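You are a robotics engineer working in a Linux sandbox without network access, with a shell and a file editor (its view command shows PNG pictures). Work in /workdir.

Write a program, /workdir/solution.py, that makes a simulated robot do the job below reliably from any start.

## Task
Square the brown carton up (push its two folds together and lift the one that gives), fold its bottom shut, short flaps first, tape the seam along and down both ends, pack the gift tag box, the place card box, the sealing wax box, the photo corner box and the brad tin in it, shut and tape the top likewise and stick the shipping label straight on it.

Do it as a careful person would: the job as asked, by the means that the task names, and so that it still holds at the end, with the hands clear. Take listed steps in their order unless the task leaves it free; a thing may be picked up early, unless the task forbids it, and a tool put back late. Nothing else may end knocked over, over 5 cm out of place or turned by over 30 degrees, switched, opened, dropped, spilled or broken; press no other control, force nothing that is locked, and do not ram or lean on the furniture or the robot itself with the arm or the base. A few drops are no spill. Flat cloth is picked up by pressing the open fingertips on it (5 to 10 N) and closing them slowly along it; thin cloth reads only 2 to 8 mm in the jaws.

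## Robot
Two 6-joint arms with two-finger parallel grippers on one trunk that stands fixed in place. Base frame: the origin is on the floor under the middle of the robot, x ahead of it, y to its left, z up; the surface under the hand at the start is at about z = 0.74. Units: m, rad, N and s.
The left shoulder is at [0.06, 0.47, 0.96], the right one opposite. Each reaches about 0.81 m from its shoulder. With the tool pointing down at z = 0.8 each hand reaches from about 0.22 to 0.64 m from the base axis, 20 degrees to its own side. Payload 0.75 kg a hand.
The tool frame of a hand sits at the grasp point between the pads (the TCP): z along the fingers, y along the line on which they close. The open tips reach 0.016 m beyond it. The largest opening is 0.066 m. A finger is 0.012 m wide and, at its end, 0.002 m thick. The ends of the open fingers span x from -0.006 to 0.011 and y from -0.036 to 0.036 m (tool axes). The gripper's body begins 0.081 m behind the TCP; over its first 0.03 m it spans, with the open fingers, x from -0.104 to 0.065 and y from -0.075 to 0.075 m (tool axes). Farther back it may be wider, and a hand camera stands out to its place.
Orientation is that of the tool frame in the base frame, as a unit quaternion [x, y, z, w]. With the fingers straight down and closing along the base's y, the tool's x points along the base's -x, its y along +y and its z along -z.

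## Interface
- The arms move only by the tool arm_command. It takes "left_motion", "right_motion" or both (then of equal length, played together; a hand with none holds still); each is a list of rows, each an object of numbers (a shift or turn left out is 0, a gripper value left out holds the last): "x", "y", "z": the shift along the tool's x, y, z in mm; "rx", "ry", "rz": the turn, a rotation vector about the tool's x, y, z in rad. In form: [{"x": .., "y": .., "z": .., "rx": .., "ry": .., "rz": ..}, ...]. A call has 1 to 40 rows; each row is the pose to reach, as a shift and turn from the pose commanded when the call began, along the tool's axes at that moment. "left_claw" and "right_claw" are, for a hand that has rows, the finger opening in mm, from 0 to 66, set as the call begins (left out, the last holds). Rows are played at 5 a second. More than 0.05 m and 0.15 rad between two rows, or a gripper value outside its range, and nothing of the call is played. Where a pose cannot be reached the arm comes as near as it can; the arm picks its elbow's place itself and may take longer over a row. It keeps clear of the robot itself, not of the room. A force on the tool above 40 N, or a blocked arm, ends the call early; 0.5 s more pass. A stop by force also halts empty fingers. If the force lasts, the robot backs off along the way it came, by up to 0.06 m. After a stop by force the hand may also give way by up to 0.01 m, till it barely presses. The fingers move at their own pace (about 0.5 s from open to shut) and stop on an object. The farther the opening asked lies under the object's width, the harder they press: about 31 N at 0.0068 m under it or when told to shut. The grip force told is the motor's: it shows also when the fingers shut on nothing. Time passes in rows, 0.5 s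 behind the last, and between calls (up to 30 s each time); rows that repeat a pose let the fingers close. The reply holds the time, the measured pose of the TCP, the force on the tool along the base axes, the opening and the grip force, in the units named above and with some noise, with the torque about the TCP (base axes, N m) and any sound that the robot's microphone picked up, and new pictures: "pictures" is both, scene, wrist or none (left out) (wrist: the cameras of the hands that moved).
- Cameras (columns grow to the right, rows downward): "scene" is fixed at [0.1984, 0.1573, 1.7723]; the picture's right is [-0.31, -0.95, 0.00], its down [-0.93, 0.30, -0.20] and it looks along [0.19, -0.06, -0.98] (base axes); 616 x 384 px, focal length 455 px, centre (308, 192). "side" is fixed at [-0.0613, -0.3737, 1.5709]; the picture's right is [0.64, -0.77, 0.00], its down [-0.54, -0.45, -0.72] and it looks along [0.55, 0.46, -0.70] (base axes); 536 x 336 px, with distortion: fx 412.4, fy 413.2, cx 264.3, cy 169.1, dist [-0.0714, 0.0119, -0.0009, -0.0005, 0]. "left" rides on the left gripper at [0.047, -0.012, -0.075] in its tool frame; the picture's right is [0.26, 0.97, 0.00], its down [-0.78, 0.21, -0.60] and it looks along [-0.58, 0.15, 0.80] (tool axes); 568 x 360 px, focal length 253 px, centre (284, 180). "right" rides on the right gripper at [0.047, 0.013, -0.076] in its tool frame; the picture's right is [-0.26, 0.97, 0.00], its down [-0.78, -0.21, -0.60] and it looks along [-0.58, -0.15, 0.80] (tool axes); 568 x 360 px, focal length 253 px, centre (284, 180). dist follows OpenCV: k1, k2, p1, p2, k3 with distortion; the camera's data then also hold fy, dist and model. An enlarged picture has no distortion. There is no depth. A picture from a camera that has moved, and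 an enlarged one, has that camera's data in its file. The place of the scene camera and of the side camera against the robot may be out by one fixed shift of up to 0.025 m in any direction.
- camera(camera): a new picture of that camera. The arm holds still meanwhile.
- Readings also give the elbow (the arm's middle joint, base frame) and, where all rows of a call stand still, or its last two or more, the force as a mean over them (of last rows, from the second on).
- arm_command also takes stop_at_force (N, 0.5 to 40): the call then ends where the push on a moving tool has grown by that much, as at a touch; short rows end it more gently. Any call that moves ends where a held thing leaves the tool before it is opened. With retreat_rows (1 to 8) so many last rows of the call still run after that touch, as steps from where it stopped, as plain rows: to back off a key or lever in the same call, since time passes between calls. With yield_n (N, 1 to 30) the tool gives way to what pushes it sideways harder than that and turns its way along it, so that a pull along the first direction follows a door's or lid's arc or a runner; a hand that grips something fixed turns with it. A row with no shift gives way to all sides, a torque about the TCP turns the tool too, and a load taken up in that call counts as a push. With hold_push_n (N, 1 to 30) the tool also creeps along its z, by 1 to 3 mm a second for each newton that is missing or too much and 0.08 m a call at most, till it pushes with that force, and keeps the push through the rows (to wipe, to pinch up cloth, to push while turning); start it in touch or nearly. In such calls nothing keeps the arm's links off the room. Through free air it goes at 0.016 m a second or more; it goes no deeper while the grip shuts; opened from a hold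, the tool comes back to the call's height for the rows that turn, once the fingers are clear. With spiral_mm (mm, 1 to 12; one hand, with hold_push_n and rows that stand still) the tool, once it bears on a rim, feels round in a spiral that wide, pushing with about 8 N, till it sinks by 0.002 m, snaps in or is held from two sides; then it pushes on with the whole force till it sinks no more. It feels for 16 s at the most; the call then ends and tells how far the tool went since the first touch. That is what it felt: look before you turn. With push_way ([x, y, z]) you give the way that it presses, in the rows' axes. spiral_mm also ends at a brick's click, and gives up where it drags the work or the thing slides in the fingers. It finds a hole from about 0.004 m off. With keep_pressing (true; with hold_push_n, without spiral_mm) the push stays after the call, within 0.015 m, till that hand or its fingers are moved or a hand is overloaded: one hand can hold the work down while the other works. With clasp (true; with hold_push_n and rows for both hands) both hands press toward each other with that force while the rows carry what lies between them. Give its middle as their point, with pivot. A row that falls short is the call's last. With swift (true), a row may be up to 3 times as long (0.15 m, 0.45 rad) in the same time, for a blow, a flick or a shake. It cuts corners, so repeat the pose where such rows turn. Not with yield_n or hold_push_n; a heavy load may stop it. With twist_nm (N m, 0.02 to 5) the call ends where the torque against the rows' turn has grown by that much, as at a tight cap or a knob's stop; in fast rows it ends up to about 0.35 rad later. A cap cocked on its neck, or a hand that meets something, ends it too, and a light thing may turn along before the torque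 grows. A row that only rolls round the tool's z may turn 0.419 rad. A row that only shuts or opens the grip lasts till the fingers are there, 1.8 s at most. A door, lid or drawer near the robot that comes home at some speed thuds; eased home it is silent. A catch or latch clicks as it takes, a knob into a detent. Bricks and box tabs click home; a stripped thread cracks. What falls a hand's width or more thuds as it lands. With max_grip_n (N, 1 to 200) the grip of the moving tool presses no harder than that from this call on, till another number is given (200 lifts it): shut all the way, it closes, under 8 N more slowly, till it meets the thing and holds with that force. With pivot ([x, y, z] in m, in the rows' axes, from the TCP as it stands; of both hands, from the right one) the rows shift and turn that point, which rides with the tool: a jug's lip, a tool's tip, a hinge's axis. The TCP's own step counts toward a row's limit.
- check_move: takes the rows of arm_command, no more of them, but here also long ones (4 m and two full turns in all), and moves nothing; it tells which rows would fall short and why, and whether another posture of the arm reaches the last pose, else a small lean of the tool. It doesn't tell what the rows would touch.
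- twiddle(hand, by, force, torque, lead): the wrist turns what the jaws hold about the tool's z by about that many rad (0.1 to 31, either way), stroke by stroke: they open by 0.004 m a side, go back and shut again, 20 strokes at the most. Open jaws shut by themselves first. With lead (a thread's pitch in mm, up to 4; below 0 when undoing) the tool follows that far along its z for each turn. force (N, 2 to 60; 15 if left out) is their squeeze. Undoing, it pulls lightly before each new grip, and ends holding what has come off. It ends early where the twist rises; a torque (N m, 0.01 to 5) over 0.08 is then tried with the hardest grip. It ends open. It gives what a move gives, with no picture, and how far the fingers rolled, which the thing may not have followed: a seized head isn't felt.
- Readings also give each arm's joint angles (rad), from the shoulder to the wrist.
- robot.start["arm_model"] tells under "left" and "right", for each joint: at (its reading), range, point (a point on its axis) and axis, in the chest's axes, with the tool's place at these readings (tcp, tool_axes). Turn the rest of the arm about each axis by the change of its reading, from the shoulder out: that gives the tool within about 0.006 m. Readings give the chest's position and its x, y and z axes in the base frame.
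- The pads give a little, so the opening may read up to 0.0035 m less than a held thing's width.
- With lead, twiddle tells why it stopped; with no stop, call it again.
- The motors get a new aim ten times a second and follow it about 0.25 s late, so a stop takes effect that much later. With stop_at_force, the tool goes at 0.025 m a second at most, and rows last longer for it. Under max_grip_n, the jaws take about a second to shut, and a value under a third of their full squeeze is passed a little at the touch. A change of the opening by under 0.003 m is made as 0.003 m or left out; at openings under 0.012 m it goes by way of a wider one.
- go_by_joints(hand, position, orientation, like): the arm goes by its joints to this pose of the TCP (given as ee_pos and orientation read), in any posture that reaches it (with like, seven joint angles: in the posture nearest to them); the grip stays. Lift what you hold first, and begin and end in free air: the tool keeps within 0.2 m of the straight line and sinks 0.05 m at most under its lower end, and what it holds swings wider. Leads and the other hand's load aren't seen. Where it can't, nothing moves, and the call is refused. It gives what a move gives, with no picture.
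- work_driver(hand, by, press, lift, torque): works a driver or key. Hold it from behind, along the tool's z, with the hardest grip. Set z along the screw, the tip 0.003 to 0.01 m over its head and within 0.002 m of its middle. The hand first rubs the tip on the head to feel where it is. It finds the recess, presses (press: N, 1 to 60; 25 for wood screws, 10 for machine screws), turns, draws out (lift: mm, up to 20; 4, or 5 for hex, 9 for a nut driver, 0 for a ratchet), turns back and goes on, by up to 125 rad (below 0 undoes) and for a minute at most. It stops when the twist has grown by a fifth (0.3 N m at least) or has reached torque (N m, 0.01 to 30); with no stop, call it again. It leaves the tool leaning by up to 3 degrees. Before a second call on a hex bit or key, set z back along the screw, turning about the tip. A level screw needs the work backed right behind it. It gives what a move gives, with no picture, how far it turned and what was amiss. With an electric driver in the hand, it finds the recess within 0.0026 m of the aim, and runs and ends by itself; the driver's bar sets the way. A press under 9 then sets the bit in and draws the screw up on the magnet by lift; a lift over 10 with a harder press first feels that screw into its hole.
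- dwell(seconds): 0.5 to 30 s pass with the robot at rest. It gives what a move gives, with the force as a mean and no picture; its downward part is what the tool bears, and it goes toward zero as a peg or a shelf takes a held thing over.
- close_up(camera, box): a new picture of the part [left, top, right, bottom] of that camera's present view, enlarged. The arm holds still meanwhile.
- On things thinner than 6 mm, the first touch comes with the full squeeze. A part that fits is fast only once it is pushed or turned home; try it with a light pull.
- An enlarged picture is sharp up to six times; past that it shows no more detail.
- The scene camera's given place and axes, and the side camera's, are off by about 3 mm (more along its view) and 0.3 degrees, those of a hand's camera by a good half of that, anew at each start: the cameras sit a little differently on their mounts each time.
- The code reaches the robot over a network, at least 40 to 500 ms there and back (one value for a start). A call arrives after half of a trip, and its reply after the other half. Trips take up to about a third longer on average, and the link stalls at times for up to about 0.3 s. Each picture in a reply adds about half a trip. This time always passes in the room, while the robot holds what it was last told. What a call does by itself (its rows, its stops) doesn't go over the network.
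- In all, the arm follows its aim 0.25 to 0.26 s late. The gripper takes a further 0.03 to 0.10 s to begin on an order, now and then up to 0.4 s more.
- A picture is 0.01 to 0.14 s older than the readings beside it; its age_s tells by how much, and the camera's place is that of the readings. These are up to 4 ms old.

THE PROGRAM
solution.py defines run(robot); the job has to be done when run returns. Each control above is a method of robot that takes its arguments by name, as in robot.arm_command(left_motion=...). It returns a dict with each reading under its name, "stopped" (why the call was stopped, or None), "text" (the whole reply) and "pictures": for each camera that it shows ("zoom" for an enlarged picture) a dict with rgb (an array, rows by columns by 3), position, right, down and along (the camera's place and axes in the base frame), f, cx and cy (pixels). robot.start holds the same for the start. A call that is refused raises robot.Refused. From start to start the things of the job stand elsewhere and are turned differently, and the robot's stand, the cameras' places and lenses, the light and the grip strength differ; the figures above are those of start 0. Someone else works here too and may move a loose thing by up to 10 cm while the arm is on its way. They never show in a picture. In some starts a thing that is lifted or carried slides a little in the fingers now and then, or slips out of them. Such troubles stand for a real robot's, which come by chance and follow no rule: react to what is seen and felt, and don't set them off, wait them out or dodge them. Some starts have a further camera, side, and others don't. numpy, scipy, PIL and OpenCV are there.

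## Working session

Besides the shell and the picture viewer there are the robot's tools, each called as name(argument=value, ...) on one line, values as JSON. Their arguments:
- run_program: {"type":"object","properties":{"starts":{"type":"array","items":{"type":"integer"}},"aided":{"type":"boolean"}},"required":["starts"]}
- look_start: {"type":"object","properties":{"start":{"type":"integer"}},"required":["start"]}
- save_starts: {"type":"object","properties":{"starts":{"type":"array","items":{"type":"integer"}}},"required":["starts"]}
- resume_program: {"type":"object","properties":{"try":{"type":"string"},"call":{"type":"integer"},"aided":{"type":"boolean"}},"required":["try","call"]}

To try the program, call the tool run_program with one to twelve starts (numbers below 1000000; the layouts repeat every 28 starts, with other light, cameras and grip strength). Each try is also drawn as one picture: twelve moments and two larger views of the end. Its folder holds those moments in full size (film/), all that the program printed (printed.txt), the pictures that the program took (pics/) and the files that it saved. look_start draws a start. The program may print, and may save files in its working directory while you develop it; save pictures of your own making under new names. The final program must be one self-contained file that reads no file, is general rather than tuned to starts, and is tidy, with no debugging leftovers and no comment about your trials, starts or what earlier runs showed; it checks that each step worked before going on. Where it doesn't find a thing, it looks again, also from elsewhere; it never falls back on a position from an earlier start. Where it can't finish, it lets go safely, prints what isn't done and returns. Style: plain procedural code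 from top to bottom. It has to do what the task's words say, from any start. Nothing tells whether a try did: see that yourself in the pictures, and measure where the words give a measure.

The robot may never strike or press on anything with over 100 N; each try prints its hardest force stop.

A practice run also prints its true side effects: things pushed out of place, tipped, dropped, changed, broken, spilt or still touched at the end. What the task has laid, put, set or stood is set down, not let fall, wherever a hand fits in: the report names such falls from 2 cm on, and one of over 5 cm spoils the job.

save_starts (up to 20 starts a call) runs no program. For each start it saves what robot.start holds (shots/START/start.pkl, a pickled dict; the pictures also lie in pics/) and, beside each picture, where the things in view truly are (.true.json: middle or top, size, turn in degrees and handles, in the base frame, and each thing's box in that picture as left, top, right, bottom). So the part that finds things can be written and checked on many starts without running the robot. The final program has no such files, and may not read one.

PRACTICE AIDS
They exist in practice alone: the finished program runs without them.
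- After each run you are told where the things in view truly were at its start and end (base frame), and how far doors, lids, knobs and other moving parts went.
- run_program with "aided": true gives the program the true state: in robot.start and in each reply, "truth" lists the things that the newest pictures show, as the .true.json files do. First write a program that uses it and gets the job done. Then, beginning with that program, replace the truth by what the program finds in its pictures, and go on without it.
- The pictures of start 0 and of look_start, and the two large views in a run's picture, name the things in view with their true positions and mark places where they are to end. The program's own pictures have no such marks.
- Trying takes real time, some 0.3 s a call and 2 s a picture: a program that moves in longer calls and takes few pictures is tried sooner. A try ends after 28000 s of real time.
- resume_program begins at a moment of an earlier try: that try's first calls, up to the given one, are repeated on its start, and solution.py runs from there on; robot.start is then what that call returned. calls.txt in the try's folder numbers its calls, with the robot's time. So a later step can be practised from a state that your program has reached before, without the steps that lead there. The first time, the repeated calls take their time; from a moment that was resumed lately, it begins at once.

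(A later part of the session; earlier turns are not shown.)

View /workdir/tmp/a.png

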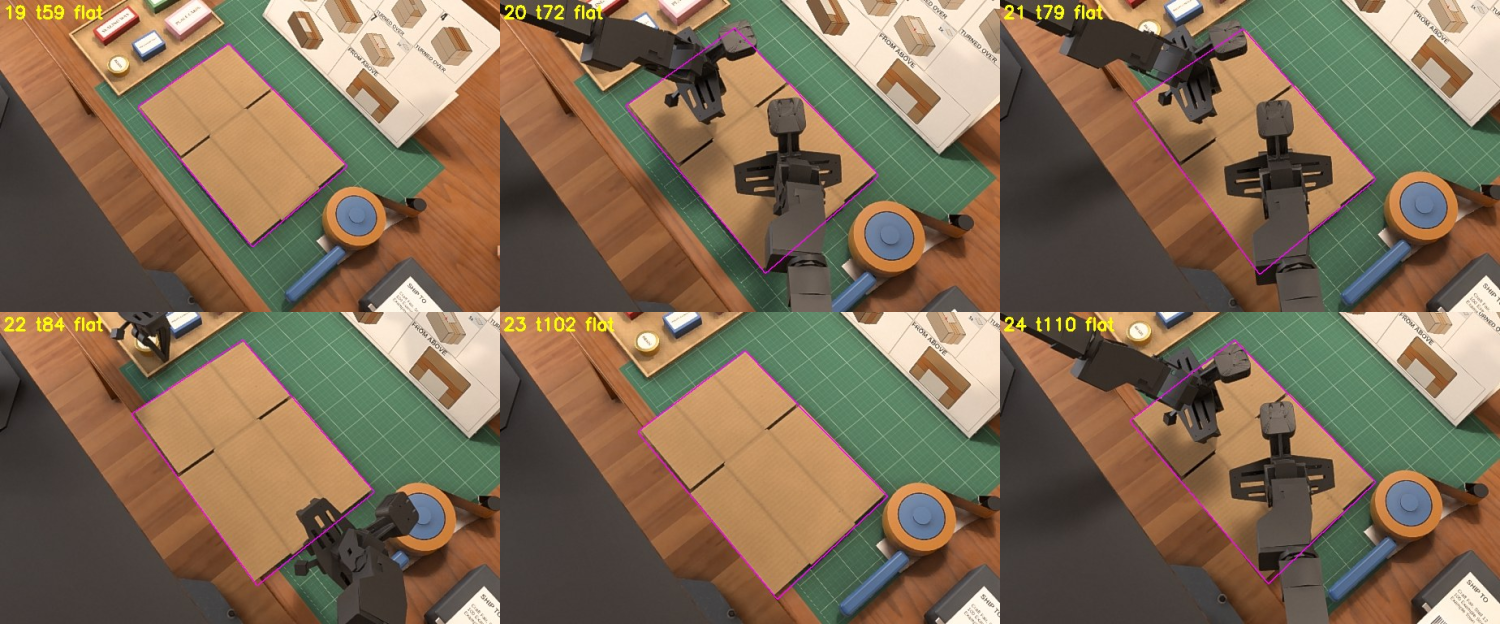

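```bash
cd /workdir && sed -n '221,274p' dev/lib.py | cut -c1-220; ls -la dev/lib.py runs/068_start5/solution.py runs/078_start5/solution.py
```

```text
def links(h,q):
    m=-SIDE[h]; A=rot(Z,m*q[0]); sh=np.array([0.06,0.47*SIDE[h],0.96]); e=sh+A@rot(Y,q[1]-1.3748)@X*0.3058
    B=A@rot(Y,q[1]+q[2]-np.pi/2); w=e+B@X*0.3; C=B@rot(X,m*q[3]); D=C@rot(Y,q[4]); R=D@rot(X,m*q[5])@R0
    return np.array([sh,sh,e,w,w,w]),np.array([m*Z,A@Y,A@Y,m*B@X,C@Y,m*D@X]),pose(w+R[:,2]*0.1998,R)
def torq(P,A,p,F): return np.einsum('ij,ij->i',np.cross(p-P,F),A)
def loads(h,q):
    P,A,T=links(h,q)
    G=(torq(P,A,P[0]+0.7*(P[2]-P[0]),-7.8*Z)*[1,1,0,0,0,0]+torq(P,A,(P[2]+P[3])/2,-10.9*Z)*[1,1,1,0,0,0]+torq(P,A,(T@[-0.013,0,-0.115,1])[:3],-11*Z))
    L=sum((torq(P,A,(T@np.r_[p,1])[:3],-F) for (hh,_),(p,F) in S.setdefault('push',{}).items() if hh==h),np.zeros(6))
    return G,L
STIFF=np.array([110,106,150,30,60,20.])
PRIOR=np.array([[0.05,0,0.15,0],[0.2,0.1,0.5,0.068],[0.15,0.025,0.4,0.016],[0,0.2,0.2,0],[0,0.2,0.22,0],[0,0,0.25,0]])
SPREAD=np.array([[0.1,0,0.05,0],[0.2,0.06,0.1,0.015],[0.2,0.04,0.1,0.01],[0.15,0.2,0.08,0],[0.15,0.2,0.08,0],[0.2,0,0.1,0]])
def terms(h,q,way):
    G,L=loads(h,q)
    return np.c_[np.ones(6),G,-way,-way*np.abs(G+L)],L/STIFF
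def command_for(h,q):
    S['play'][h]=np.clip(S['play'][h]+(q-S['q'][h])/(0.25*D2R),-1,1); S['q'][h]=q
    A,give=terms(h,q,S['play'][h])
    return fk(h,q-S['dq'][h]-(A*S.setdefault('lag',{k:PRIOR.copy() for k in SIDE})[h]).sum(1)*D2R-give+S['bias'][h])
def learn(h,before):
    q=joints(h); A,give=terms(h,S['q'][h],S['play'][h]); e=(q-solve(h,S['cmd'][h],q)-give)/D2R
    ok=(np.abs(q-before)>0.7*D2R)&(np.abs(S['play'][h])>0.99)&(np.abs(e-(A*S['lag'][h]).sum(1))<1.5)
    if abs(q[4])<0.3: ok[[3,5]]=False
    seen=S.setdefault('seen',{k:[] for k in SIDE})[h]; seen.append((A*ok[:,None],e*ok))
    for j in range(6):
        w=0.97**np.arange(len(seen))[::-1]/0.25
        B=np.array([s[0][j] for s in seen]); y=np.array([s[1][j] for s in seen])-B@PRIOR[j]; B=B*SPREAD[j]*w[:,None]
        S['lag'][h][j]=PRIOR[j]+SPREAD[j]*np.linalg.solve(B.T@B+np.eye(4),B.T@(y*w))
def _play(qs, hold=0, **opts):
    qs = {h: list(v) + [v[-1]] * hold for h, v in qs.items()}
    total = len(next(iter(qs.values()))); before={h:joints(h) for h in qs}
    for h, v in qs.items():
        m = min(margin(q - S['dq'][h]) for q in v)
        if m < -0.02: raise ValueError(f'LIMIT {h} {m} {min(v, key=margin)}')
    rows = {h: [S['cmd'][h]] for h in qs}
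    for i in range(total):
        new = {h: command_for(h, v[i]) for h, v in qs.items()}
        Ds = [inv(rows[h][-1]) @ new[h] for h in qs]
        k = int(max(max(np.linalg.norm(D[:3, 3]) / 0.048, np.linalg.norm(rotvec(D[:3, :3])) / 0.145) for D in Ds)) + 1
        for h in qs: last = rows[h][-1]; rows[h] += [between(last, new[h], (j + 1) / k) for j in range(k)]
    for a in range(1, len(rows[h]), 40):
        Ts = {h: v[a:a + 40] for h, v in rows.items()}
        r = note(S['robot'].arm_command(**{h + '_motion': [row(S['cmd'][h], T) for T in v] for h, v in Ts.items()}, **opts))
        for h in Ts: S['cmd'][h] = Ts[h][-1]
        extra = [l[:150] for l in r['text'].split('\n') if not l.startswith(('stops so far', 'stopped in', 'clock', 'left_', 'right_', 'chest', 'left joints', 'right joints'))]
        if extra: print('TEXT', r['clock'], extra)
        if r['stopped'] or 'short by' in r['text']:
            print('STOPPED', (r['stopped'] or '')[:80]); r = dict(r, stopped=r['stopped'] or 'short')
            for h in Ts: S['q'][h] = joints(h) + S['dq'][h]; S['play'][h] *= 0; S['cmd'][h] = read(h)
            return r
    for h in qs:
        if not any(k == (h, 0) and np.any(F) for k, (p, F) in S['push'].items()): learn(h, before[h])
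    return r
-rw-r--r-- 1 agent agent 17653 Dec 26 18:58 dev/lib.py
-rw-r--r-- 1 agent agent  1551 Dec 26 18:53 runs/068_start5/solution.py
-rw-r--r-- 1 agent agent   997 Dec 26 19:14 runs/078_start5/solution.py
```

```bash
cd /workdir && ls && wc -l src/* dev/* && cat mk
```

```text
__pycache__
dev
mk
pics
runs
sh
shots
solution.py
src
start0
tmp
    190 src/p1_core.py
    308 src/p2_motion.py
    275 src/p3_camera.py
    276 src/p4_seeing.py
    183 src/p5_carton.py
     16 src/p9_run.py
      0 dev/__pycache__
     79 dev/dbg.py
     27 dev/e1.py
     27 dev/e2.py
     48 dev/grid.py
    274 dev/lib.py
     93 dev/lib0.py
     12 dev/mont.py
     38 dev/off.py
     77 dev/steps.py
     24 dev/vis.py
   1947 totalwc: dev/__pycache__: Is a directory
```

```bash
cd /workdir && cat src/p1_core.py src/p2_motion.py
```

```text
"""Square a carton up, tape its bottom, pack it, tape its top and label it, with two arms."""
import cv2
import numpy as np
from scipy import ndimage
from scipy.optimize import least_squares
from scipy.spatial.transform import Rotation


class Failed(Exception):
    """A step could not be done as planned."""


# ------------------------------------------------------------------ geometry

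X, Y, Z = np.eye(3)
DEG = np.pi / 180
TABLE = 0.74


def unit(v):
    return np.asarray(v, float) / np.linalg.norm(v)


def rot(axis, angle):
    """The turn about a unit axis."""
    x, y, z = axis
    K = np.array([[0, -z, y], [z, 0, -x], [-y, x, 0]])
    return np.eye(3) + np.sin(angle) * K + (1 - np.cos(angle)) * K @ K


def turn_by(v):
    return Rotation.from_rotvec(v).as_matrix()


def turn_of(R):
    return Rotation.from_matrix(R).as_rotvec()


def frame(z, x):
    """Axes with this z, and with x as near as can be to the given one."""
    z = unit(z)
    x = unit(x - z * (z @ x))
    return np.c_[x, np.cross(z, x), z]


def pose(p, R=np.eye(3)):
    T = np.eye(4)
    T[:3, :3], T[:3, 3] = R, p
    return T


def inverse(T):
    return pose(-T[:3, :3].T @ T[:3, 3], T[:3, :3].T)


def apply(T, points):
    return np.asarray(points, float) @ T[:3, :3].T + T[:3, 3]


def shifted(T, d):
    return pose(T[:3, 3] + d, T[:3, :3])


def between(A, B, t):
    return pose(A[:3, 3] + t * (B[:3, 3] - A[:3, 3]), A[:3, :3] @ turn_by(t * turn_of(A[:3, :3].T @ B[:3, :3])))


def gap(A, B):
    """Distance and angle between two poses."""
    return np.linalg.norm(B[:3, 3] - A[:3, 3]), np.arccos(np.clip((np.sum(A[:3, :3] * B[:3, :3]) - 1) / 2, -1, 1))


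def heading(degrees):
    return np.array([np.cos(degrees * DEG), np.sin(degrees * DEG), 0])


def bearing(v):
    return np.arctan2(v[1], v[0]) / DEG


def wrap(value, period):
    return (value + period / 2) % period - period / 2


def placed(spot, z=0.0):
    """The frame of a thing that stands at spot = (x, y, turn in degrees)."""
    return pose([spot[0], spot[1], z], rot(Z, spot[2] * DEG))


def tool(azimuth, tilt, roll=0):
    """Tool axes: the fingers lean by tilt from straight down toward azimuth; with no roll they close level."""
    return rot(Z, azimuth * DEG) @ rot(Y, np.pi - tilt * DEG) @ rot(Z, roll * DEG)


def tip(p, R):
    """The tool pose that puts the fingertips at p."""
    return pose(p - 0.016 * R[:, 2], R)


def corners(x, y, z):
    return np.array([[a, b, c] for a in x for b in y for c in z], float)


def shell(x, y, z, step=0.02):
    """Points all over the faces of a box."""
    grid = corners(*[np.linspace(a, b, int(np.ceil((b - a) / step)) + 1) for a, b in (x, y, z)])
    return grid[np.isin(grid[:, 0], x) | np.isin(grid[:, 1], y) | np.isin(grid[:, 2], z)]


# ------------------------------------------------------------------ kinematics

SIDE = {'left': 1, 'right': -1}
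SHOULDER = {hand: np.array([0.06, 0.47 * side, 0.96]) for hand, side in SIDE.items()}
UPPER, FORE, HAND, UPRIGHT = 0.3058, 0.3, 0.1998, 1.3748
LIMITS = np.array([[-3.054, 3.054], [-1.815, 1.221], [0.035, 3.106], [-3.054, 3.054], [-1.832, 2.199], [-3.054, 3.054]])
FLANGE = rot(Y, np.pi / 2)
MOUNT = {hand: np.eye(4) for hand in SIDE}      # how each arm truly stands against its drawing


def links(hand, q):
    """A point on each joint's axis, the axes, and the tool's pose, as the robot itself reckons them."""
    m, shoulder = -SIDE[hand], SHOULDER[hand]
    A = rot(Z, m * q[0])
    elbow = shoulder + A @ rot(Y, q[1] - UPRIGHT)[:, 0] * UPPER
    B = A @ rot(Y, q[1] + q[2] - np.pi / 2)
    wrist = elbow + B[:, 0] * FORE
    C = B @ rot(X, m * q[3]) @ rot(Y, q[4])
    R = C @ rot(X, m * q[5]) @ FLANGE
    points = np.array([shoulder, shoulder, elbow, wrist, wrist, wrist])
    axes = np.array([m * Z, A[:, 1], A[:, 1], m * B[:, 0], C[:, 1], m * C[:, 0]])
    return points, axes, pose(wrist + R[:, 2] * HAND, R)


def nominal(hand, q):
    return links(hand, q)[2]


def forward(hand, q):
    return MOUNT[hand] @ nominal(hand, q)


def wrist_of(T):
    return T[:3, 3] - T[:3, 2] * HAND


def postures(hand, T):
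    """Both sets of joint angles that give this pose; none where it is out of reach."""
    m, T = -SIDE[hand], inverse(MOUNT[hand]) @ T
    d = wrist_of(T) - SHOULDER[hand]
    r = np.linalg.norm(d)
    if not 0.05 < r < UPPER + FORE - 0.001:
        return []
    yaw, rise = np.arctan2(d[1], d[0]), np.arcsin(d[2] / r)
    lift = UPRIGHT - rise - np.arccos((UPPER ** 2 + r * r - FORE ** 2) / (2 * UPPER * r))
    bend = np.pi / 2 - rise + np.arccos((FORE ** 2 + r * r - UPPER ** 2) / (2 * FORE * r)) - lift
    M = (rot(Z, yaw) @ rot(Y, lift + bend - np.pi / 2)).T @ T[:3, :3] @ FLANGE.T
    pitch = np.arccos(np.clip(M[0, 0], -1, 1))
    return [np.array([m * yaw, lift, bend, m * np.arctan2(s * M[1, 0], -s * M[2, 0]), s * pitch,
                      m * np.arctan2(s * M[0, 1], s * M[0, 2])]) for s in (1, -1)]


def nearest(hand, T, near):
    """The joint angles for this pose that follow on from near."""
    found = postures(hand, T)
    if not found:
        raise Failed(f'the {hand} hand cannot reach {np.round(T[:3, 3], 2)}')
    for q in found:
        q[[3, 5]] = near[[3, 5]] + wrap(q - near, 2 * np.pi)[[3, 5]]
    return min(found, key=lambda q: np.abs(q - near).sum())


def slack(q):
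    """How far the joints are from their ends."""
    return min((q - LIMITS[:, 0]).min(), (LIMITS[:, 1] - q).min())


def hand_points(hand, opening):
    """Points on the outside of a hand, in its tool frame: rail, two cameras, motor, wrist and fingers."""
    y = -0.012 * SIDE[hand]
    parts = [shell((-0.022, 0.022), (-0.075, 0.075), (-0.1, -0.072), 0.03),
             shell((0.036, 0.062), (y - 0.018, y + 0.018), (-0.09, -0.066), 0.04),
             shell((-0.098, -0.065), (-0.022, 0.022), (-0.135, -0.098), 0.04),
             shell((-0.122, -0.098), (-0.022, 0.022), (-0.135, -0.115), 0.05),
             shell((-0.07, 0.036), (-0.03, 0.03), (-0.15, -0.113), 0.04),
             shell((-0.035, 0.035), (-0.035, 0.035), (-0.235, -0.15), 0.04)]
    for z in (0.0, -0.015, -0.03, -0.046, -0.06):
        t = min(1, (0.016 - z) / 0.062)
        outer = opening / 2 + 0.002 + 0.023 * t
        parts.append(corners((-0.004 - 0.023 * t, 0.008 + 0.019 * t), (-outer, outer), (z,)))
    return np.vstack(parts)


# ------------------------------------------------------------------ the arms

STATE = {}      # the robot, its newest readings and the scene camera
ARM = {}        # for each hand: calibration, aim, command and what it bears
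BLOCKS = {}     # for each thing, the boxes that the hands keep clear of

HOME = np.array([-0.85, -0.3, 2.0, 0.0, 1.25, 0.0])
STIFFNESS = np.array([110, 106, 150, 30, 60, 20.])
# A joint's lag in degrees: constant, per N m of weight, friction, and friction per N m.
LAG = np.array([[0.05, 0, 0.15, 0], [0.2, 0.1, 0.5, 0.068], [0.15, 0.025, 0.4, 0.016],
                [0, 0.2, 0.2, 0], [0, 0.2, 0.22, 0], [0, 0, 0.25, 0]])
LAG_SPREAD = np.array([[0.1, 0, 0.05, 0], [0.2, 0.06, 0.1, 0.015], [0.2, 0.04, 0.1, 0.01],
                       [0.15, 0.2, 0.08, 0], [0.15, 0.2, 0.08, 0], [0.2, 0, 0.1, 0]])
FINGERTIP = np.array([0, 0, 0.016])
NO_FORCE = (FINGERTIP, np.zeros(3))


def call(control, **arguments):
    reply = getattr(STATE['robot'], control)(**arguments)
    STATE['readings'].update(reply)
    return reply


def joints(hand):
    return np.delete(STATE['readings'][hand + '_joint angles'], 2)


def width(hand):
    return STATE['readings'][hand + '_width']


def actual(hand):
    """Where the tool truly is: the joint readings, put right by the calibration."""
    return forward(hand, joints(hand) + ARM[hand]['offset'])


def aim(hand):
    return forward(hand, ARM[hand]['q'])


def begin(robot):
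    STATE.update(robot=robot, readings=dict(robot.start))
    for hand in SIDE:
        q = joints(hand)
        ARM[hand] = dict(offset=np.zeros(6), q=q, way=np.zeros(6), bias=np.zeros(6), lag=LAG.copy(), seen=[],
                         command=nominal(hand, q), load=NO_FORCE, push=NO_FORCE, held=np.zeros((0, 3)), opening=0.066)
    BLOCKS['table'] = [((0.9, 0, 0), 0.8, 2.0, TABLE)]
    BLOCKS['trunk'] = [((-0.2, 0, 0), 0.37, 0.62, 0.833)] + [((*s[:2], 0), 0.075, 0.075, 1.0) for s in SHOULDER.values()]


def clearance(points, skip=()):
    """The least distance of the points from the known things. A box is (spot, half length, half width, top)."""
    least = 1.0
    for name, boxes in BLOCKS.items():
        for spot, a, b, top in [] if name in skip else boxes:
            p = (points - [spot[0], spot[1], top]) @ rot(Z, spot[2] * DEG)
            d = np.c_[np.abs(p[:, 0]) - a, np.abs(p[:, 1]) - b, p[:, 2]]
            least = min(least, (np.linalg.norm(np.maximum(d, 0), axis=1) + np.minimum(d.max(1), 0)).min())
    return least


def room(hand, poses, opening=None, skip=()):
    """The least clearance of a hand, with what it holds, over these poses."""
    points = np.vstack([hand_points(hand, ARM[hand]['opening'] if opening is None else opening), ARM[hand]['held']])
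    return clearance(np.vstack([apply(T, points) for T in poses]), skip)


def torques(hand, q):
    """The joint torques from the arm's own weight, and those from what the hand bears and pushes."""
    points, axes, T = links(hand, q)

    def of(p, force):
        return np.einsum('ij,ij->i', np.cross(p - points, force), axes)

    own = (of(points[0] + 0.7 * (points[2] - points[0]), -7.8 * Z) * [1, 1, 0, 0, 0, 0]
           + of((points[2] + points[3]) / 2, -10.9 * Z) * [1, 1, 1, 0, 0, 0] + of(apply(T, [-0.013, 0, -0.115]), -11 * Z))
    return own, sum(of(apply(T, p), -force) for p, force in (ARM[hand]['load'], ARM[hand]['push']))


def lag_terms(hand):
    arm = ARM[hand]
    own, outer = torques(hand, arm['q'])
    return np.c_[np.ones(6), own, -arm['way'], -arm['way'] * np.abs(own + outer)], outer / STIFFNESS


def command_for(hand, q):
    """Take q as the new aim and give the joint angles to ask for, allowing for sag, friction and pushing."""
    arm = ARM[hand]
    arm['way'] = np.clip(arm['way'] + (q - arm['q']) / (0.25 * DEG), -1, 1)
    arm['q'] = q
    terms, give = lag_terms(hand)
    return q - arm['offset'] - (terms * arm['lag']).sum(1) * DEG - give + arm['bias']


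def learn_lag(hand, before, asked):
    """Refit the lag of the joints that have just made a free move."""
    arm = ARM[hand]
    if arm['push'][1].any():
        return
    q = joints(hand)
    terms, give = lag_terms(hand)
    error = (q - asked - give) / DEG
    usable = (np.abs(q - before) > 0.7 * DEG) & (np.abs(arm['way']) > 0.99) & (np.abs(error - (terms * arm['lag']).sum(1)) < 1.5)
    usable[[3, 5]] &= abs(q[4]) > 0.3
    arm['seen'] = arm['seen'][-99:] + [(terms * usable[:, None], error * usable)]
    weight = 4 * 0.97 ** np.arange(len(arm['seen']))[::-1]
    for j in range(6):
        A = np.array([t[j] for t, _ in arm['seen']])
        left = (np.array([e[j] for _, e in arm['seen']]) - A @ LAG[j]) * weight
        A = A * LAG_SPREAD[j] * weight[:, None]
        arm['lag'][j] = LAG[j] + LAG_SPREAD[j] * np.linalg.solve(A.T @ A + np.eye(4), A.T @ left)


def push(hand, force, at=FINGERTIP):
    """From the next move on, the hand presses with this force at this point of the tool."""
    ARM[hand]['push'] = (np.asarray(at, float), np.asarray(force, float))


def hop(hand, q):
    """Go to these joint angles in one move by the joints."""
    arm = ARM[hand]
    kept, before = dict(arm), joints(hand)
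    arm['bias'] = np.zeros(6)
    asked = np.clip(command_for(hand, q), LIMITS[:, 0] + 0.01, LIMITS[:, 1] - 0.01)
    T = nominal(hand, asked)
    try:
        reply = call('go_by_joints', hand=hand, position=T[:3, 3].tolist(), like=np.insert(asked, 2, 0).tolist(),
                     orientation=Rotation.from_matrix(T[:3, :3]).as_quat().tolist())
    except STATE['robot'].Refused:
        arm.update(kept)
        if np.abs(q - arm['q']).max() < 0.3:
            raise Failed(f'the {hand} arm found no way') from None
        hop(hand, (arm['q'] + q) / 2)
        return hop(hand, q)
    arm['command'] = T
    if reply['stopped']:
        halted(hand)
        if 'held thing' not in reply['stopped']:
            raise Failed(reply['stopped'])
        return hop(hand, q)
    learn_lag(hand, before, asked)


def halted(hand):
    """After a stop, the aim is where the arm has come to."""
    q = joints(hand)
    ARM[hand].update(q=q + ARM[hand]['offset'], way=np.zeros(6), command=nominal(hand, q))


def travel(hand, goal, skip=()):
    """Go to these joint angles through free air, raising the arm on the way as far as it needs."""
    start = ARM[hand]['q']
    ways = []
    for lift in (0, 0.15, 0.3, 0.5, 0.7):
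        up = np.array([0, lift, 0, 0, 0, 0])
        stops = [start, start - up, goal - up, goal] if lift else [start, goal]
        path = np.vstack([np.linspace(a, b, int(np.abs(b - a).max() / 0.08) + 2) for a, b in zip(stops, stops[1:])])
        free = room(hand, [forward(hand, q) for q in path], skip=skip)
        ways.append((free - 0.01 * lift, stops))
        if free > min(0.04, room(hand, [aim(hand), forward(hand, goal)], skip=skip) - 0.004):
            break
    stops = max(ways, key=lambda way: way[0])[1]
    for a, b in zip(stops, stops[1:]):
        for q in np.linspace(a, b, int(np.abs(b - a).max() / 1.8) + 2)[1:]:
            hop(hand, q)


def play(paths, hold=0, **options):
    """Follow joint paths of equal length by rows, with one hand or both."""
    paths = {hand: list(path) + [path[-1]] * hold for hand, path in paths.items()}
    before = {hand: joints(hand) for hand in paths}
    rows = {hand: [ARM[hand]['command']] for hand in paths}
    count = len(next(iter(paths.values())))
    for i in range(count):
        asked = {hand: command_for(hand, path[i]) for hand, path in paths.items()}
        ends = {hand: nominal(hand, q) for hand, q in asked.items()}
        n = 1 + int(max(np.max(np.divide(gap(rows[hand][-1], T), (0.048, 0.145))) for hand, T in ends.items()))
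        for hand, T in ends.items():
            rows[hand] += [between(rows[hand][-1], T, (k + 1) / n) for k in range(n)]
    for first in range(1, len(next(iter(rows.values()))), 40):
        motions = {}
        for hand in paths:
            steps = [inverse(ARM[hand]['command']) @ T for T in rows[hand][first:first + 40]]
            motions[hand + '_motion'] = [dict(zip(('x', 'y', 'z', 'rx', 'ry', 'rz'),
                                                  np.r_[1000 * D[:3, 3], turn_of(D[:3, :3])].tolist())) for D in steps]
        reply = call('arm_command', **motions, **options)
        for hand in paths:
            ARM[hand]['command'] = rows[hand][first:first + 40][-1]
        STATE['sounds'] = STATE.get('sounds', '') + ' '.join(s for s in reply['text'].split('\n') if s.startswith('heard'))
        if reply['stopped'] or 'short by' in reply['text']:
            return carry_on(paths, reply['stopped'], options)
    for hand in paths:
        learn_lag(hand, before[hand], asked[hand])


def carry_on(paths, stopped, options):
    """After a call has ended early: give up if a hand met something, else take up the paths again."""
    for hand in paths:
        halted(hand)
    if stopped and 'held thing' not in stopped:
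        for hand in paths:
            push(hand, np.zeros(3))
            hop(hand, ARM[hand]['q'])
        raise Failed(stopped)
    apart = sum(np.array([np.add(*gap(aim(hand), forward(hand, q))) for q in path]) for hand, path in paths.items())
    nearest_row = min(int(np.argmin(apart)) + 1, len(apart) - 1)
    for hand, path in paths.items():
        hop(hand, path[nearest_row])
    if nearest_row + 1 < len(apart):
        play({hand: path[nearest_row + 1:] for hand, path in paths.items()}, **options)


def trace(starts, ways, step=0.03, turn=0.1):
    """Joint paths, in time with each other, along straight lines through the poses of each hand."""
    count = max(len(way) for way in ways.values())
    ways = {hand: [forward(hand, starts[hand])] + list(way) + [way[-1]] * (count - len(way)) for hand, way in ways.items()}
    paths = {hand: [starts[hand]] for hand in ways}
    for i in range(count):
        n = 1 + int(max(np.max(np.divide(gap(way[i], way[i + 1]), (step, turn))) for way in ways.values()) - 1e-3)
        for hand, way in ways.items():
            for k in range(n):
                paths[hand].append(nearest(hand, between(way[i], way[i + 1], (k + 1) / n), paths[hand][-1]))
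    return {hand: np.array(path[1:]) for hand, path in paths.items()}


def go(step=0.03, turn=0.1, hold=0, **ways):
    """Move the named hands along straight lines to a pose, or through a list of poses."""
    ways = {hand: [way] if isinstance(way, np.ndarray) else way for hand, way in ways.items()}
    paths = trace({hand: ARM[hand]['q'] for hand in ways}, ways, step, turn)
    for hand, path in paths.items():
        if min(slack(q - ARM[hand]['offset']) for q in path) < 0:
            raise Failed(f'a joint of the {hand} arm would come to its end')
    play(paths, hold)


def together(stations):
    """Turn a list of {hand: pose} into {hand: list of poses}."""
    return {hand: [station[hand] for station in stations] for hand in stations[0]}


def ease(hand, way):
    """The best posture to begin this way in, and how well the arm gets through it: below 0, it doesn't."""
    best = (-1.0, None)
    for start in postures(hand, way[0]):
        try:
            path = trace({hand: start}, {hand: way}, 0.06, 0.25)[hand]
        except Failed:
            break
        reach = max(np.linalg.norm(wrist_of(T) - SHOULDER[hand]) for T in way)
        score = min(min(slack(q - ARM[hand]['offset']) for q in path) - 0.04, np.abs(path[:, 4]).min() - 0.15,
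                    6 * (0.598 - reach), 0.25) - 0.003 * np.abs(start - ARM[hand]['q']).max()
        best = max(best, (score, start), key=lambda option: option[0])
    return best


def spare(hand, way, opening=None, skip=()):
    """How much a hand has to spare on this way, in its joints and in room: below 0, it doesn't get through."""
    return min(ease(hand, way)[0], 8 * room(hand, way, opening, skip))


def choose(hand, ways, opening=None, skip=(), enough=0.08):
    """The first of these ways that the hand has enough to spare on, else the best of them."""
    rated = []
    for way in ways:
        rated.append((spare(hand, way, opening, skip), way))
        if rated[-1][0] >= enough:
            break
    return max(rated, key=lambda option: option[0])[1]


def approach(hand, way, opening=None, skip=()):
    """Travel to the first of these poses, in a posture from which the others can be reached."""
    start = ease(hand, way)[1]
    if start is None:
        raise Failed(f'the {hand} hand cannot reach {np.round(way[0][:3, 3], 2)}')
    travel(hand, start, skip)
    if opening is not None:
        jaws(**{hand: opening})


def settle(*hands):
    """Take out what is left between aim and actual place."""
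    for _ in range(3):
        off = [hand for hand in hands if gap(actual(hand), aim(hand))[0] > 0.0015]
        if not off:
            return
        for hand in off:
            arm = ARM[hand]
            error = arm['q'] - joints(hand) - arm['offset']
            error = np.clip(error, -DEG, DEG) * (np.abs(error) > 0.1 * DEG)
            arm['bias'] = arm['bias'] + error
            arm['way'] = np.where(error != 0, np.sign(error), arm['way'])
        play({hand: [ARM[hand]['q']] for hand in off})


def jaws(**openings):
    """Set the named hands' openings, in m."""
    for hand, opening in openings.items():
        ARM[hand]['opening'] = opening
    play({hand: [ARM[hand]['q']] for hand in openings}, 2, **{hand + '_claw': 1000 * w for hand, w in openings.items()})


def park(*hands):
    for hand in hands or SIDE:
        if np.abs(ARM[hand]['q'] - HOME).max() > 0.01:
            travel(hand, HOME)
```

```bash
cd /workdir && cat src/p3_camera.py
```

```text
# ------------------------------------------------------------------ cameras

CAMERA = {}     # for each camera: the correction of its pose, and its colour balance
MAT_SIZE, MAT_GRID, MAT_TOP = (0.45, 0.6), 0.05, TABLE + 0.0005
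MAT_COLOUR = np.array([-0.35, -0.27, np.log(135)])
SURVEY = [[0.6, 0.2, 1.6, 0.0, 1.45, -0.5], [1.2, 0.6, 1.4, -0.8, 1.3, -1.2], [1.0, 0.3, 1.45, 0.4, 1.4, 0.9],
          [0.2, 0.3, 2.1, 2.0, 0.8, 1.4], [1.2, 0.7, 1.3, 2.0, -0.9, 1.3], [0.2, 0.4, 1.9, -1.9, -0.9, -2.3]]


def camera_pose(picture):
    """Where a picture was truly taken from."""
    name, told = picture['camera'], picture['told']
    if name in SIDE:
        q = picture['joints']
        return forward(name, q + ARM[name]['offset']) @ inverse(nominal(name, q)) @ told @ CAMERA[name]['error']
    return told @ CAMERA[name]['error']


def take(name, box=None):
    """A picture from a camera, or an enlarged part of one."""
    if box is None:
        shot = call('camera', camera=name)['pictures'][name]
    else:
        shot = call('close_up', camera=name, box=[int(round(v)) for v in box])['pictures']['zoom']
    picture = dict(camera=name, rgb=np.asarray(shot['rgb']), f=shot['f'], centre=np.array([shot['cx'], shot['cy']]) - 0.5,
                   told=pose(shot['position'], frame(shot['along'], np.asarray(shot['right']))),
                   joints=joints(name) if name in SIDE else None)
    CAMERA.setdefault(name, dict(error=np.eye(4), balance=None))
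    picture['pose'] = camera_pose(picture)
    if box is None:
        CAMERA[name]['whole'] = picture
    return picture


def project(picture, points):
    p = (np.asarray(points, float) - picture['pose'][:3, 3]) @ picture['pose'][:3, :3]
    return picture['centre'] + picture['f'] * p[..., :2] / np.maximum(p[..., 2:], 0.01)


def look_at(points, margin=0.03):
    """An enlarged picture of these points from the scene camera."""
    whole = CAMERA['scene']['whole']
    size = np.array(whole['rgb'].shape[1::-1])
    u = project(whole, points)
    pad = margin * whole['f'] / np.linalg.norm(np.mean(points, 0) - whole['pose'][:3, 3])
    half = size / 2 * np.clip(((np.ptp(u, axis=0) + 2 * pad) / size).max(), 1 / 6, 1)
    middle = np.clip((u.min(0) + u.max(0)) / 2, half, size - half)
    return take('scene', np.r_[middle - half, middle + half])


def sample(picture, image, points, outside=0):
    """The values of an image at the places where these points show."""
    u = project(picture, points)
    return ndimage.map_coordinates(image, [u[..., 1], u[..., 0]], order=1, cval=outside)


def colours(picture, blur=0.8):
    """Redness and blueness against green, and brightness, as logarithms, with the camera's cast taken out."""
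    rgb = np.log(cv2.GaussianBlur(picture['rgb'].astype(np.float32), (0, 0), blur) + 3)
    raw = np.dstack([rgb[..., 0] - rgb[..., 1], rgb[..., 2] - rgb[..., 1], rgb[..., 1]])
    balance = CAMERA[picture['camera']]['balance']
    return np.moveaxis(raw - (0 if balance is None else balance.astype(np.float32)), 2, 0)


def is_mat(picture):
    red, blue, light = colours(picture, 1.5)
    return (red < -0.13) & (red > -0.62) & (blue < -0.11) & (light > 3.3)


def balance_on_mat(pictures):
    CAMERA[pictures[0]['camera']]['balance'] = None
    seen = np.hstack([colours(p, 1.5)[:, ndimage.binary_erosion(is_mat(p), iterations=2)] for p in pictures])
    if seen.shape[1] < 500:
        raise Failed('the cutting mat is not to be seen')
    CAMERA[pictures[0]['camera']]['balance'] = np.median(seen, axis=1) - MAT_COLOUR


def grid_marks(picture, most=700):
    """Points on the mat's bold lines, as rays in the camera's axes, and the lines' directions there."""
    grey = np.log(picture['rgb'].astype(np.float32).sum(2) + 10)

    def slope(order, sigma=1.0):
        return ndimage.gaussian_filter(grey, sigma, order=order)

    xx, yy, xy = slope((0, 2)), slope((2, 0)), slope((1, 1))
    bend = (xx + yy) / 2 - np.hypot((xx - yy) / 2, xy)
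    double = np.where(bend < 0, bend ** 2, 0) * np.exp(1j * np.arctan2(2 * xy, xx - yy))
    along = np.angle(ndimage.gaussian_filter(double.real, 2) + 1j * ndimage.gaussian_filter(double.imag, 2)) / 2
    nx, ny = -np.sin(along), np.cos(along)
    off = -(slope((0, 1)) * nx + slope((1, 0)) * ny) / np.minimum(bend, -1e-6)
    inside = ndimage.binary_erosion(ndimage.binary_closing(is_mat(picture), iterations=2), iterations=3)
    v, u = np.nonzero(inside & (np.abs(off) < 0.6) & (bend < -0.004))
    bold = np.argsort(bend[v, u])[:int(0.35 * len(u))]
    pick = bold[::len(bold) // most + 1]
    v, u = v[pick], u[pick]
    spots = np.c_[u + (off * nx)[v, u], v + (off * ny)[v, u]]
    return (np.c_[(spots - picture['centre']) / picture['f'], np.ones(len(u))],
            np.c_[np.cos(along[v, u]), np.sin(along[v, u]), np.zeros(len(u))])


def on_mat(picture, rays):
    """Where rays meet the mat, and how far away that is."""
    C = camera_pose(picture)
    d = rays @ C[:3, :3].T
    reach = (C[2, 3] - MAT_TOP) / np.maximum(-d[:, 2], 0.05)
    return C[:2, 3] + d[:, :2] * reach[:, None], reach


def line_slant(picture):
    """For each mark, its line's angle to the nearer axis of the grid, and which coordinate the line fixes."""
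    rays, along = picture['marks']
    d = on_mat(picture, rays + 0.002 * along)[0] - on_mat(picture, rays)[0]
    return wrap(np.arctan2(d[:, 1], d[:, 0]), np.pi / 2), (np.abs(d[:, 0]) > np.abs(d[:, 1])).astype(int)


def sort_marks(picture, mat):
    """Keep the marks that run along the grid."""
    slant, axis = line_slant(picture)
    rays = picture['marks'][0]
    keep = (np.abs(slant) < 0.15) & (np.linalg.norm(on_mat(picture, rays)[0] - mat, axis=1) < 0.5)
    picture['lines'] = rays[keep], axis[keep]


def line_phase(picture):
    """Where the lines lie within a square of the grid, in both directions, as sums of complex turns."""
    rays, axis = picture['lines']
    wave = np.exp(2j * np.pi * on_mat(picture, rays)[0] / MAT_GRID)
    return np.array([wave[axis == k, k].sum() for k in (0, 1)])


def phase_shift(phase):
    return np.angle(phase) / (2 * np.pi) * MAT_GRID


def line_misses(picture, crossing=None):
    """How far each mark is from a line of the grid, in pixels; with no crossing given, only the lines' spacing counts."""
    rays, axis = picture['lines']
    spots, reach = on_mat(picture, rays)
    spots = spots - (phase_shift(line_phase(picture)) if crossing is None else crossing)
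    return wrap(spots[np.arange(len(axis)), axis], MAT_GRID) / reach * picture['f']


def adjust(misses, start, spread, softness):
    """Fit values that are known to within spread, heeding no miss that is far over softness."""
    x = start / spread
    for _ in range(4):
        r = misses(x * spread) / softness
        J = np.array([(misses((x + 1e-4 * e) * spread) / softness - r) / 1e-4 for e in np.eye(len(x))]).T
        J[np.abs(J).max(1) > 1e4] = 0
        for _ in range(8):
            weight = 0.2 / (1 + r * r) ** 2
            step = -np.linalg.solve(J.T @ (J * weight[:, None]) + np.eye(len(x)), J.T @ (weight * r) + x)
            x, r = x + step, r + J @ step
    return x * spread


def find_mat(picture):
    xs, ys = np.arange(0, 1.2, 0.005), np.arange(-0.8, 0.8, 0.005)
    green = sample(picture, is_mat(picture).astype(float), corners(xs, ys, (TABLE,))).reshape(len(xs), len(ys))
    share = ndimage.uniform_filter(green, [round(side / 0.005) for side in MAT_SIZE])
    i, j = np.nonzero(share > share.max() - 0.002)
    return np.array([xs[i].mean(), ys[j].mean()])


def calibrate_arm(hand, views, mat):
    """Find an arm's joint offsets and its stand from its camera's views of the mat. Gives a crossing of the grid."""
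    spread = np.array([0.02, 0.008, 0.008, 0.04, 0.04, 0.05] + [0.0012] * 3 + [0.003] * 3 + [0.008, 0.008, 0.002, 0.1, 0.1])
    foot = pose(SHOULDER[hand] - 0.12 * Z)

    def over_views(measure):
        def misses(x):
            ARM[hand]['offset'] = x[:6]
            CAMERA[hand]['error'] = pose(x[6:9], turn_by(x[9:12]))
            MOUNT[hand] = foot @ pose(x[14] * Z, turn_by([x[12], x[13], 0])) @ inverse(foot)
            return np.concatenate([measure(view, x[15:]) for view in views])
        return misses

    x = np.zeros(17)
    for softness in (0.15, 0.05):
        x = adjust(over_views(lambda view, _: line_slant(view)[0]), x, spread, softness)
    for view in views:
        sort_marks(view, mat)
    for softness in (3, 1):
        x = adjust(over_views(lambda view, _: line_misses(view)), x, spread, softness)
    x[15:] = phase_shift(sum(line_phase(view) for view in views))
    for softness in (6, 2, 0.6, 0.3):
        x = adjust(over_views(line_misses), x, spread, softness)
    over_views(line_misses)(x)
    return x[15:], sum(np.sum(np.abs(line_misses(view, x[15:])) < 1.5) > max(80, 0.45 * len(view['lines'][1])) for view in views)


def calibrate_scene(picture, views, mat, crossing):
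    """Find where the scene camera truly is, from the same grid; the mat's outline tells which square is which."""
    spread = np.array([0.02] * 3 + [0.005] * 3)
    told = picture['told'][:3, :3]

    def use(x):
        CAMERA['scene']['error'] = pose(x[:3] @ told, turn_by(x[3:]))
        for seen in [picture, CAMERA['scene']['whole']] + views:
            seen['pose'] = camera_pose(seen)

    def misses(x):
        use(x)
        return line_misses(picture, crossing)

    def phase(height):
        use(np.r_[0, 0, height, 0, 0, 0])
        return line_phase(picture)

    sort_marks(picture, mat)
    height = max(np.arange(-0.04, 0.041, 0.005), key=lambda h: np.abs(phase(h)).sum())
    shift = wrap(crossing - phase_shift(phase(height)), MAT_GRID)
    spots = corners(mat[0] + np.arange(-0.3, 0.3, 0.007), mat[1] + np.arange(-0.38, 0.38, 0.007), (TABLE,))
    near = sum(sample(view, is_mat(view) - 1.0 * (colours(view)[0] > 0.15), spots) for view in views)
    green = is_mat(picture) - 1.0 * (colours(picture)[0] > 0.15)

    def likeness(x):
        use(x)
        return near @ sample(picture, green, spots)

    squares = corners((-MAT_GRID, 0, MAT_GRID), (-MAT_GRID, 0, MAT_GRID), (0,))
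    x = max((np.r_[shift + step[:2], height, 0, 0, 0] for step in squares), key=likeness)
    for softness in (3, 1, 0.5):
        x = adjust(misses, x, spread, softness)
    return np.mean(np.abs(misses(x)) < 1)


def join_arms(crossings):
    """Shift the arms' stands so that both see the grid in the same place."""
    apart = wrap(crossings['left'] - crossings['right'], MAT_GRID)
    for hand, side in SIDE.items():
        MOUNT[hand] = shifted(MOUNT[hand], np.r_[-side * apart / 2, 0])
    return crossings['left'] - apart / 2


def survey(hand, mat, nudge):
    """Calibrate one arm from pictures of the mat."""
    views = []
    for q in SURVEY:
        travel(hand, q + np.array([nudge, 0, 0, 0, 0, nudge]))
        views.append(take(hand))
    park(hand)
    balance_on_mat(views)
    for view in views:
        view['marks'] = grid_marks(view)
    before = ARM[hand]['offset']
    crossing, good = calibrate_arm(hand, views, mat)
    ARM[hand]['q'] = ARM[hand]['q'] + ARM[hand]['offset'] - before
    return crossing, good, views


def calibrate():
    """Bring both arms and the scene camera into the frame of the cutting mat's grid."""
    BLOCKS['unknown'] = [((0.9, 0, 0), 0.8, 2, 0.82), ((0.95, 0, 0), 0.3, 0.4, 1.05)]
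    park()
    whole = take('scene')
    balance_on_mat([whole])
    mat = find_mat(whole)
    picture = look_at(corners(mat[0] + np.array([-0.22, 0.22]), mat[1] + np.array([-0.3, 0.3]), (TABLE,)), 0)
    balance_on_mat([picture])
    picture['marks'] = grid_marks(picture)
    crossings, views = {}, []
    for hand in SIDE:
        for nudge in (0, 0.15, -0.15):
            crossings[hand], good, seen = survey(hand, mat, nudge)
            if good >= 5:
                break
        else:
            raise Failed(f'the {hand} arm could not be calibrated')
        views += seen
    if calibrate_scene(picture, views, mat, join_arms(crossings)) < 0.4:
        raise Failed('the scene camera could not be calibrated')
    STATE['mat'] = find_mat(whole)
```

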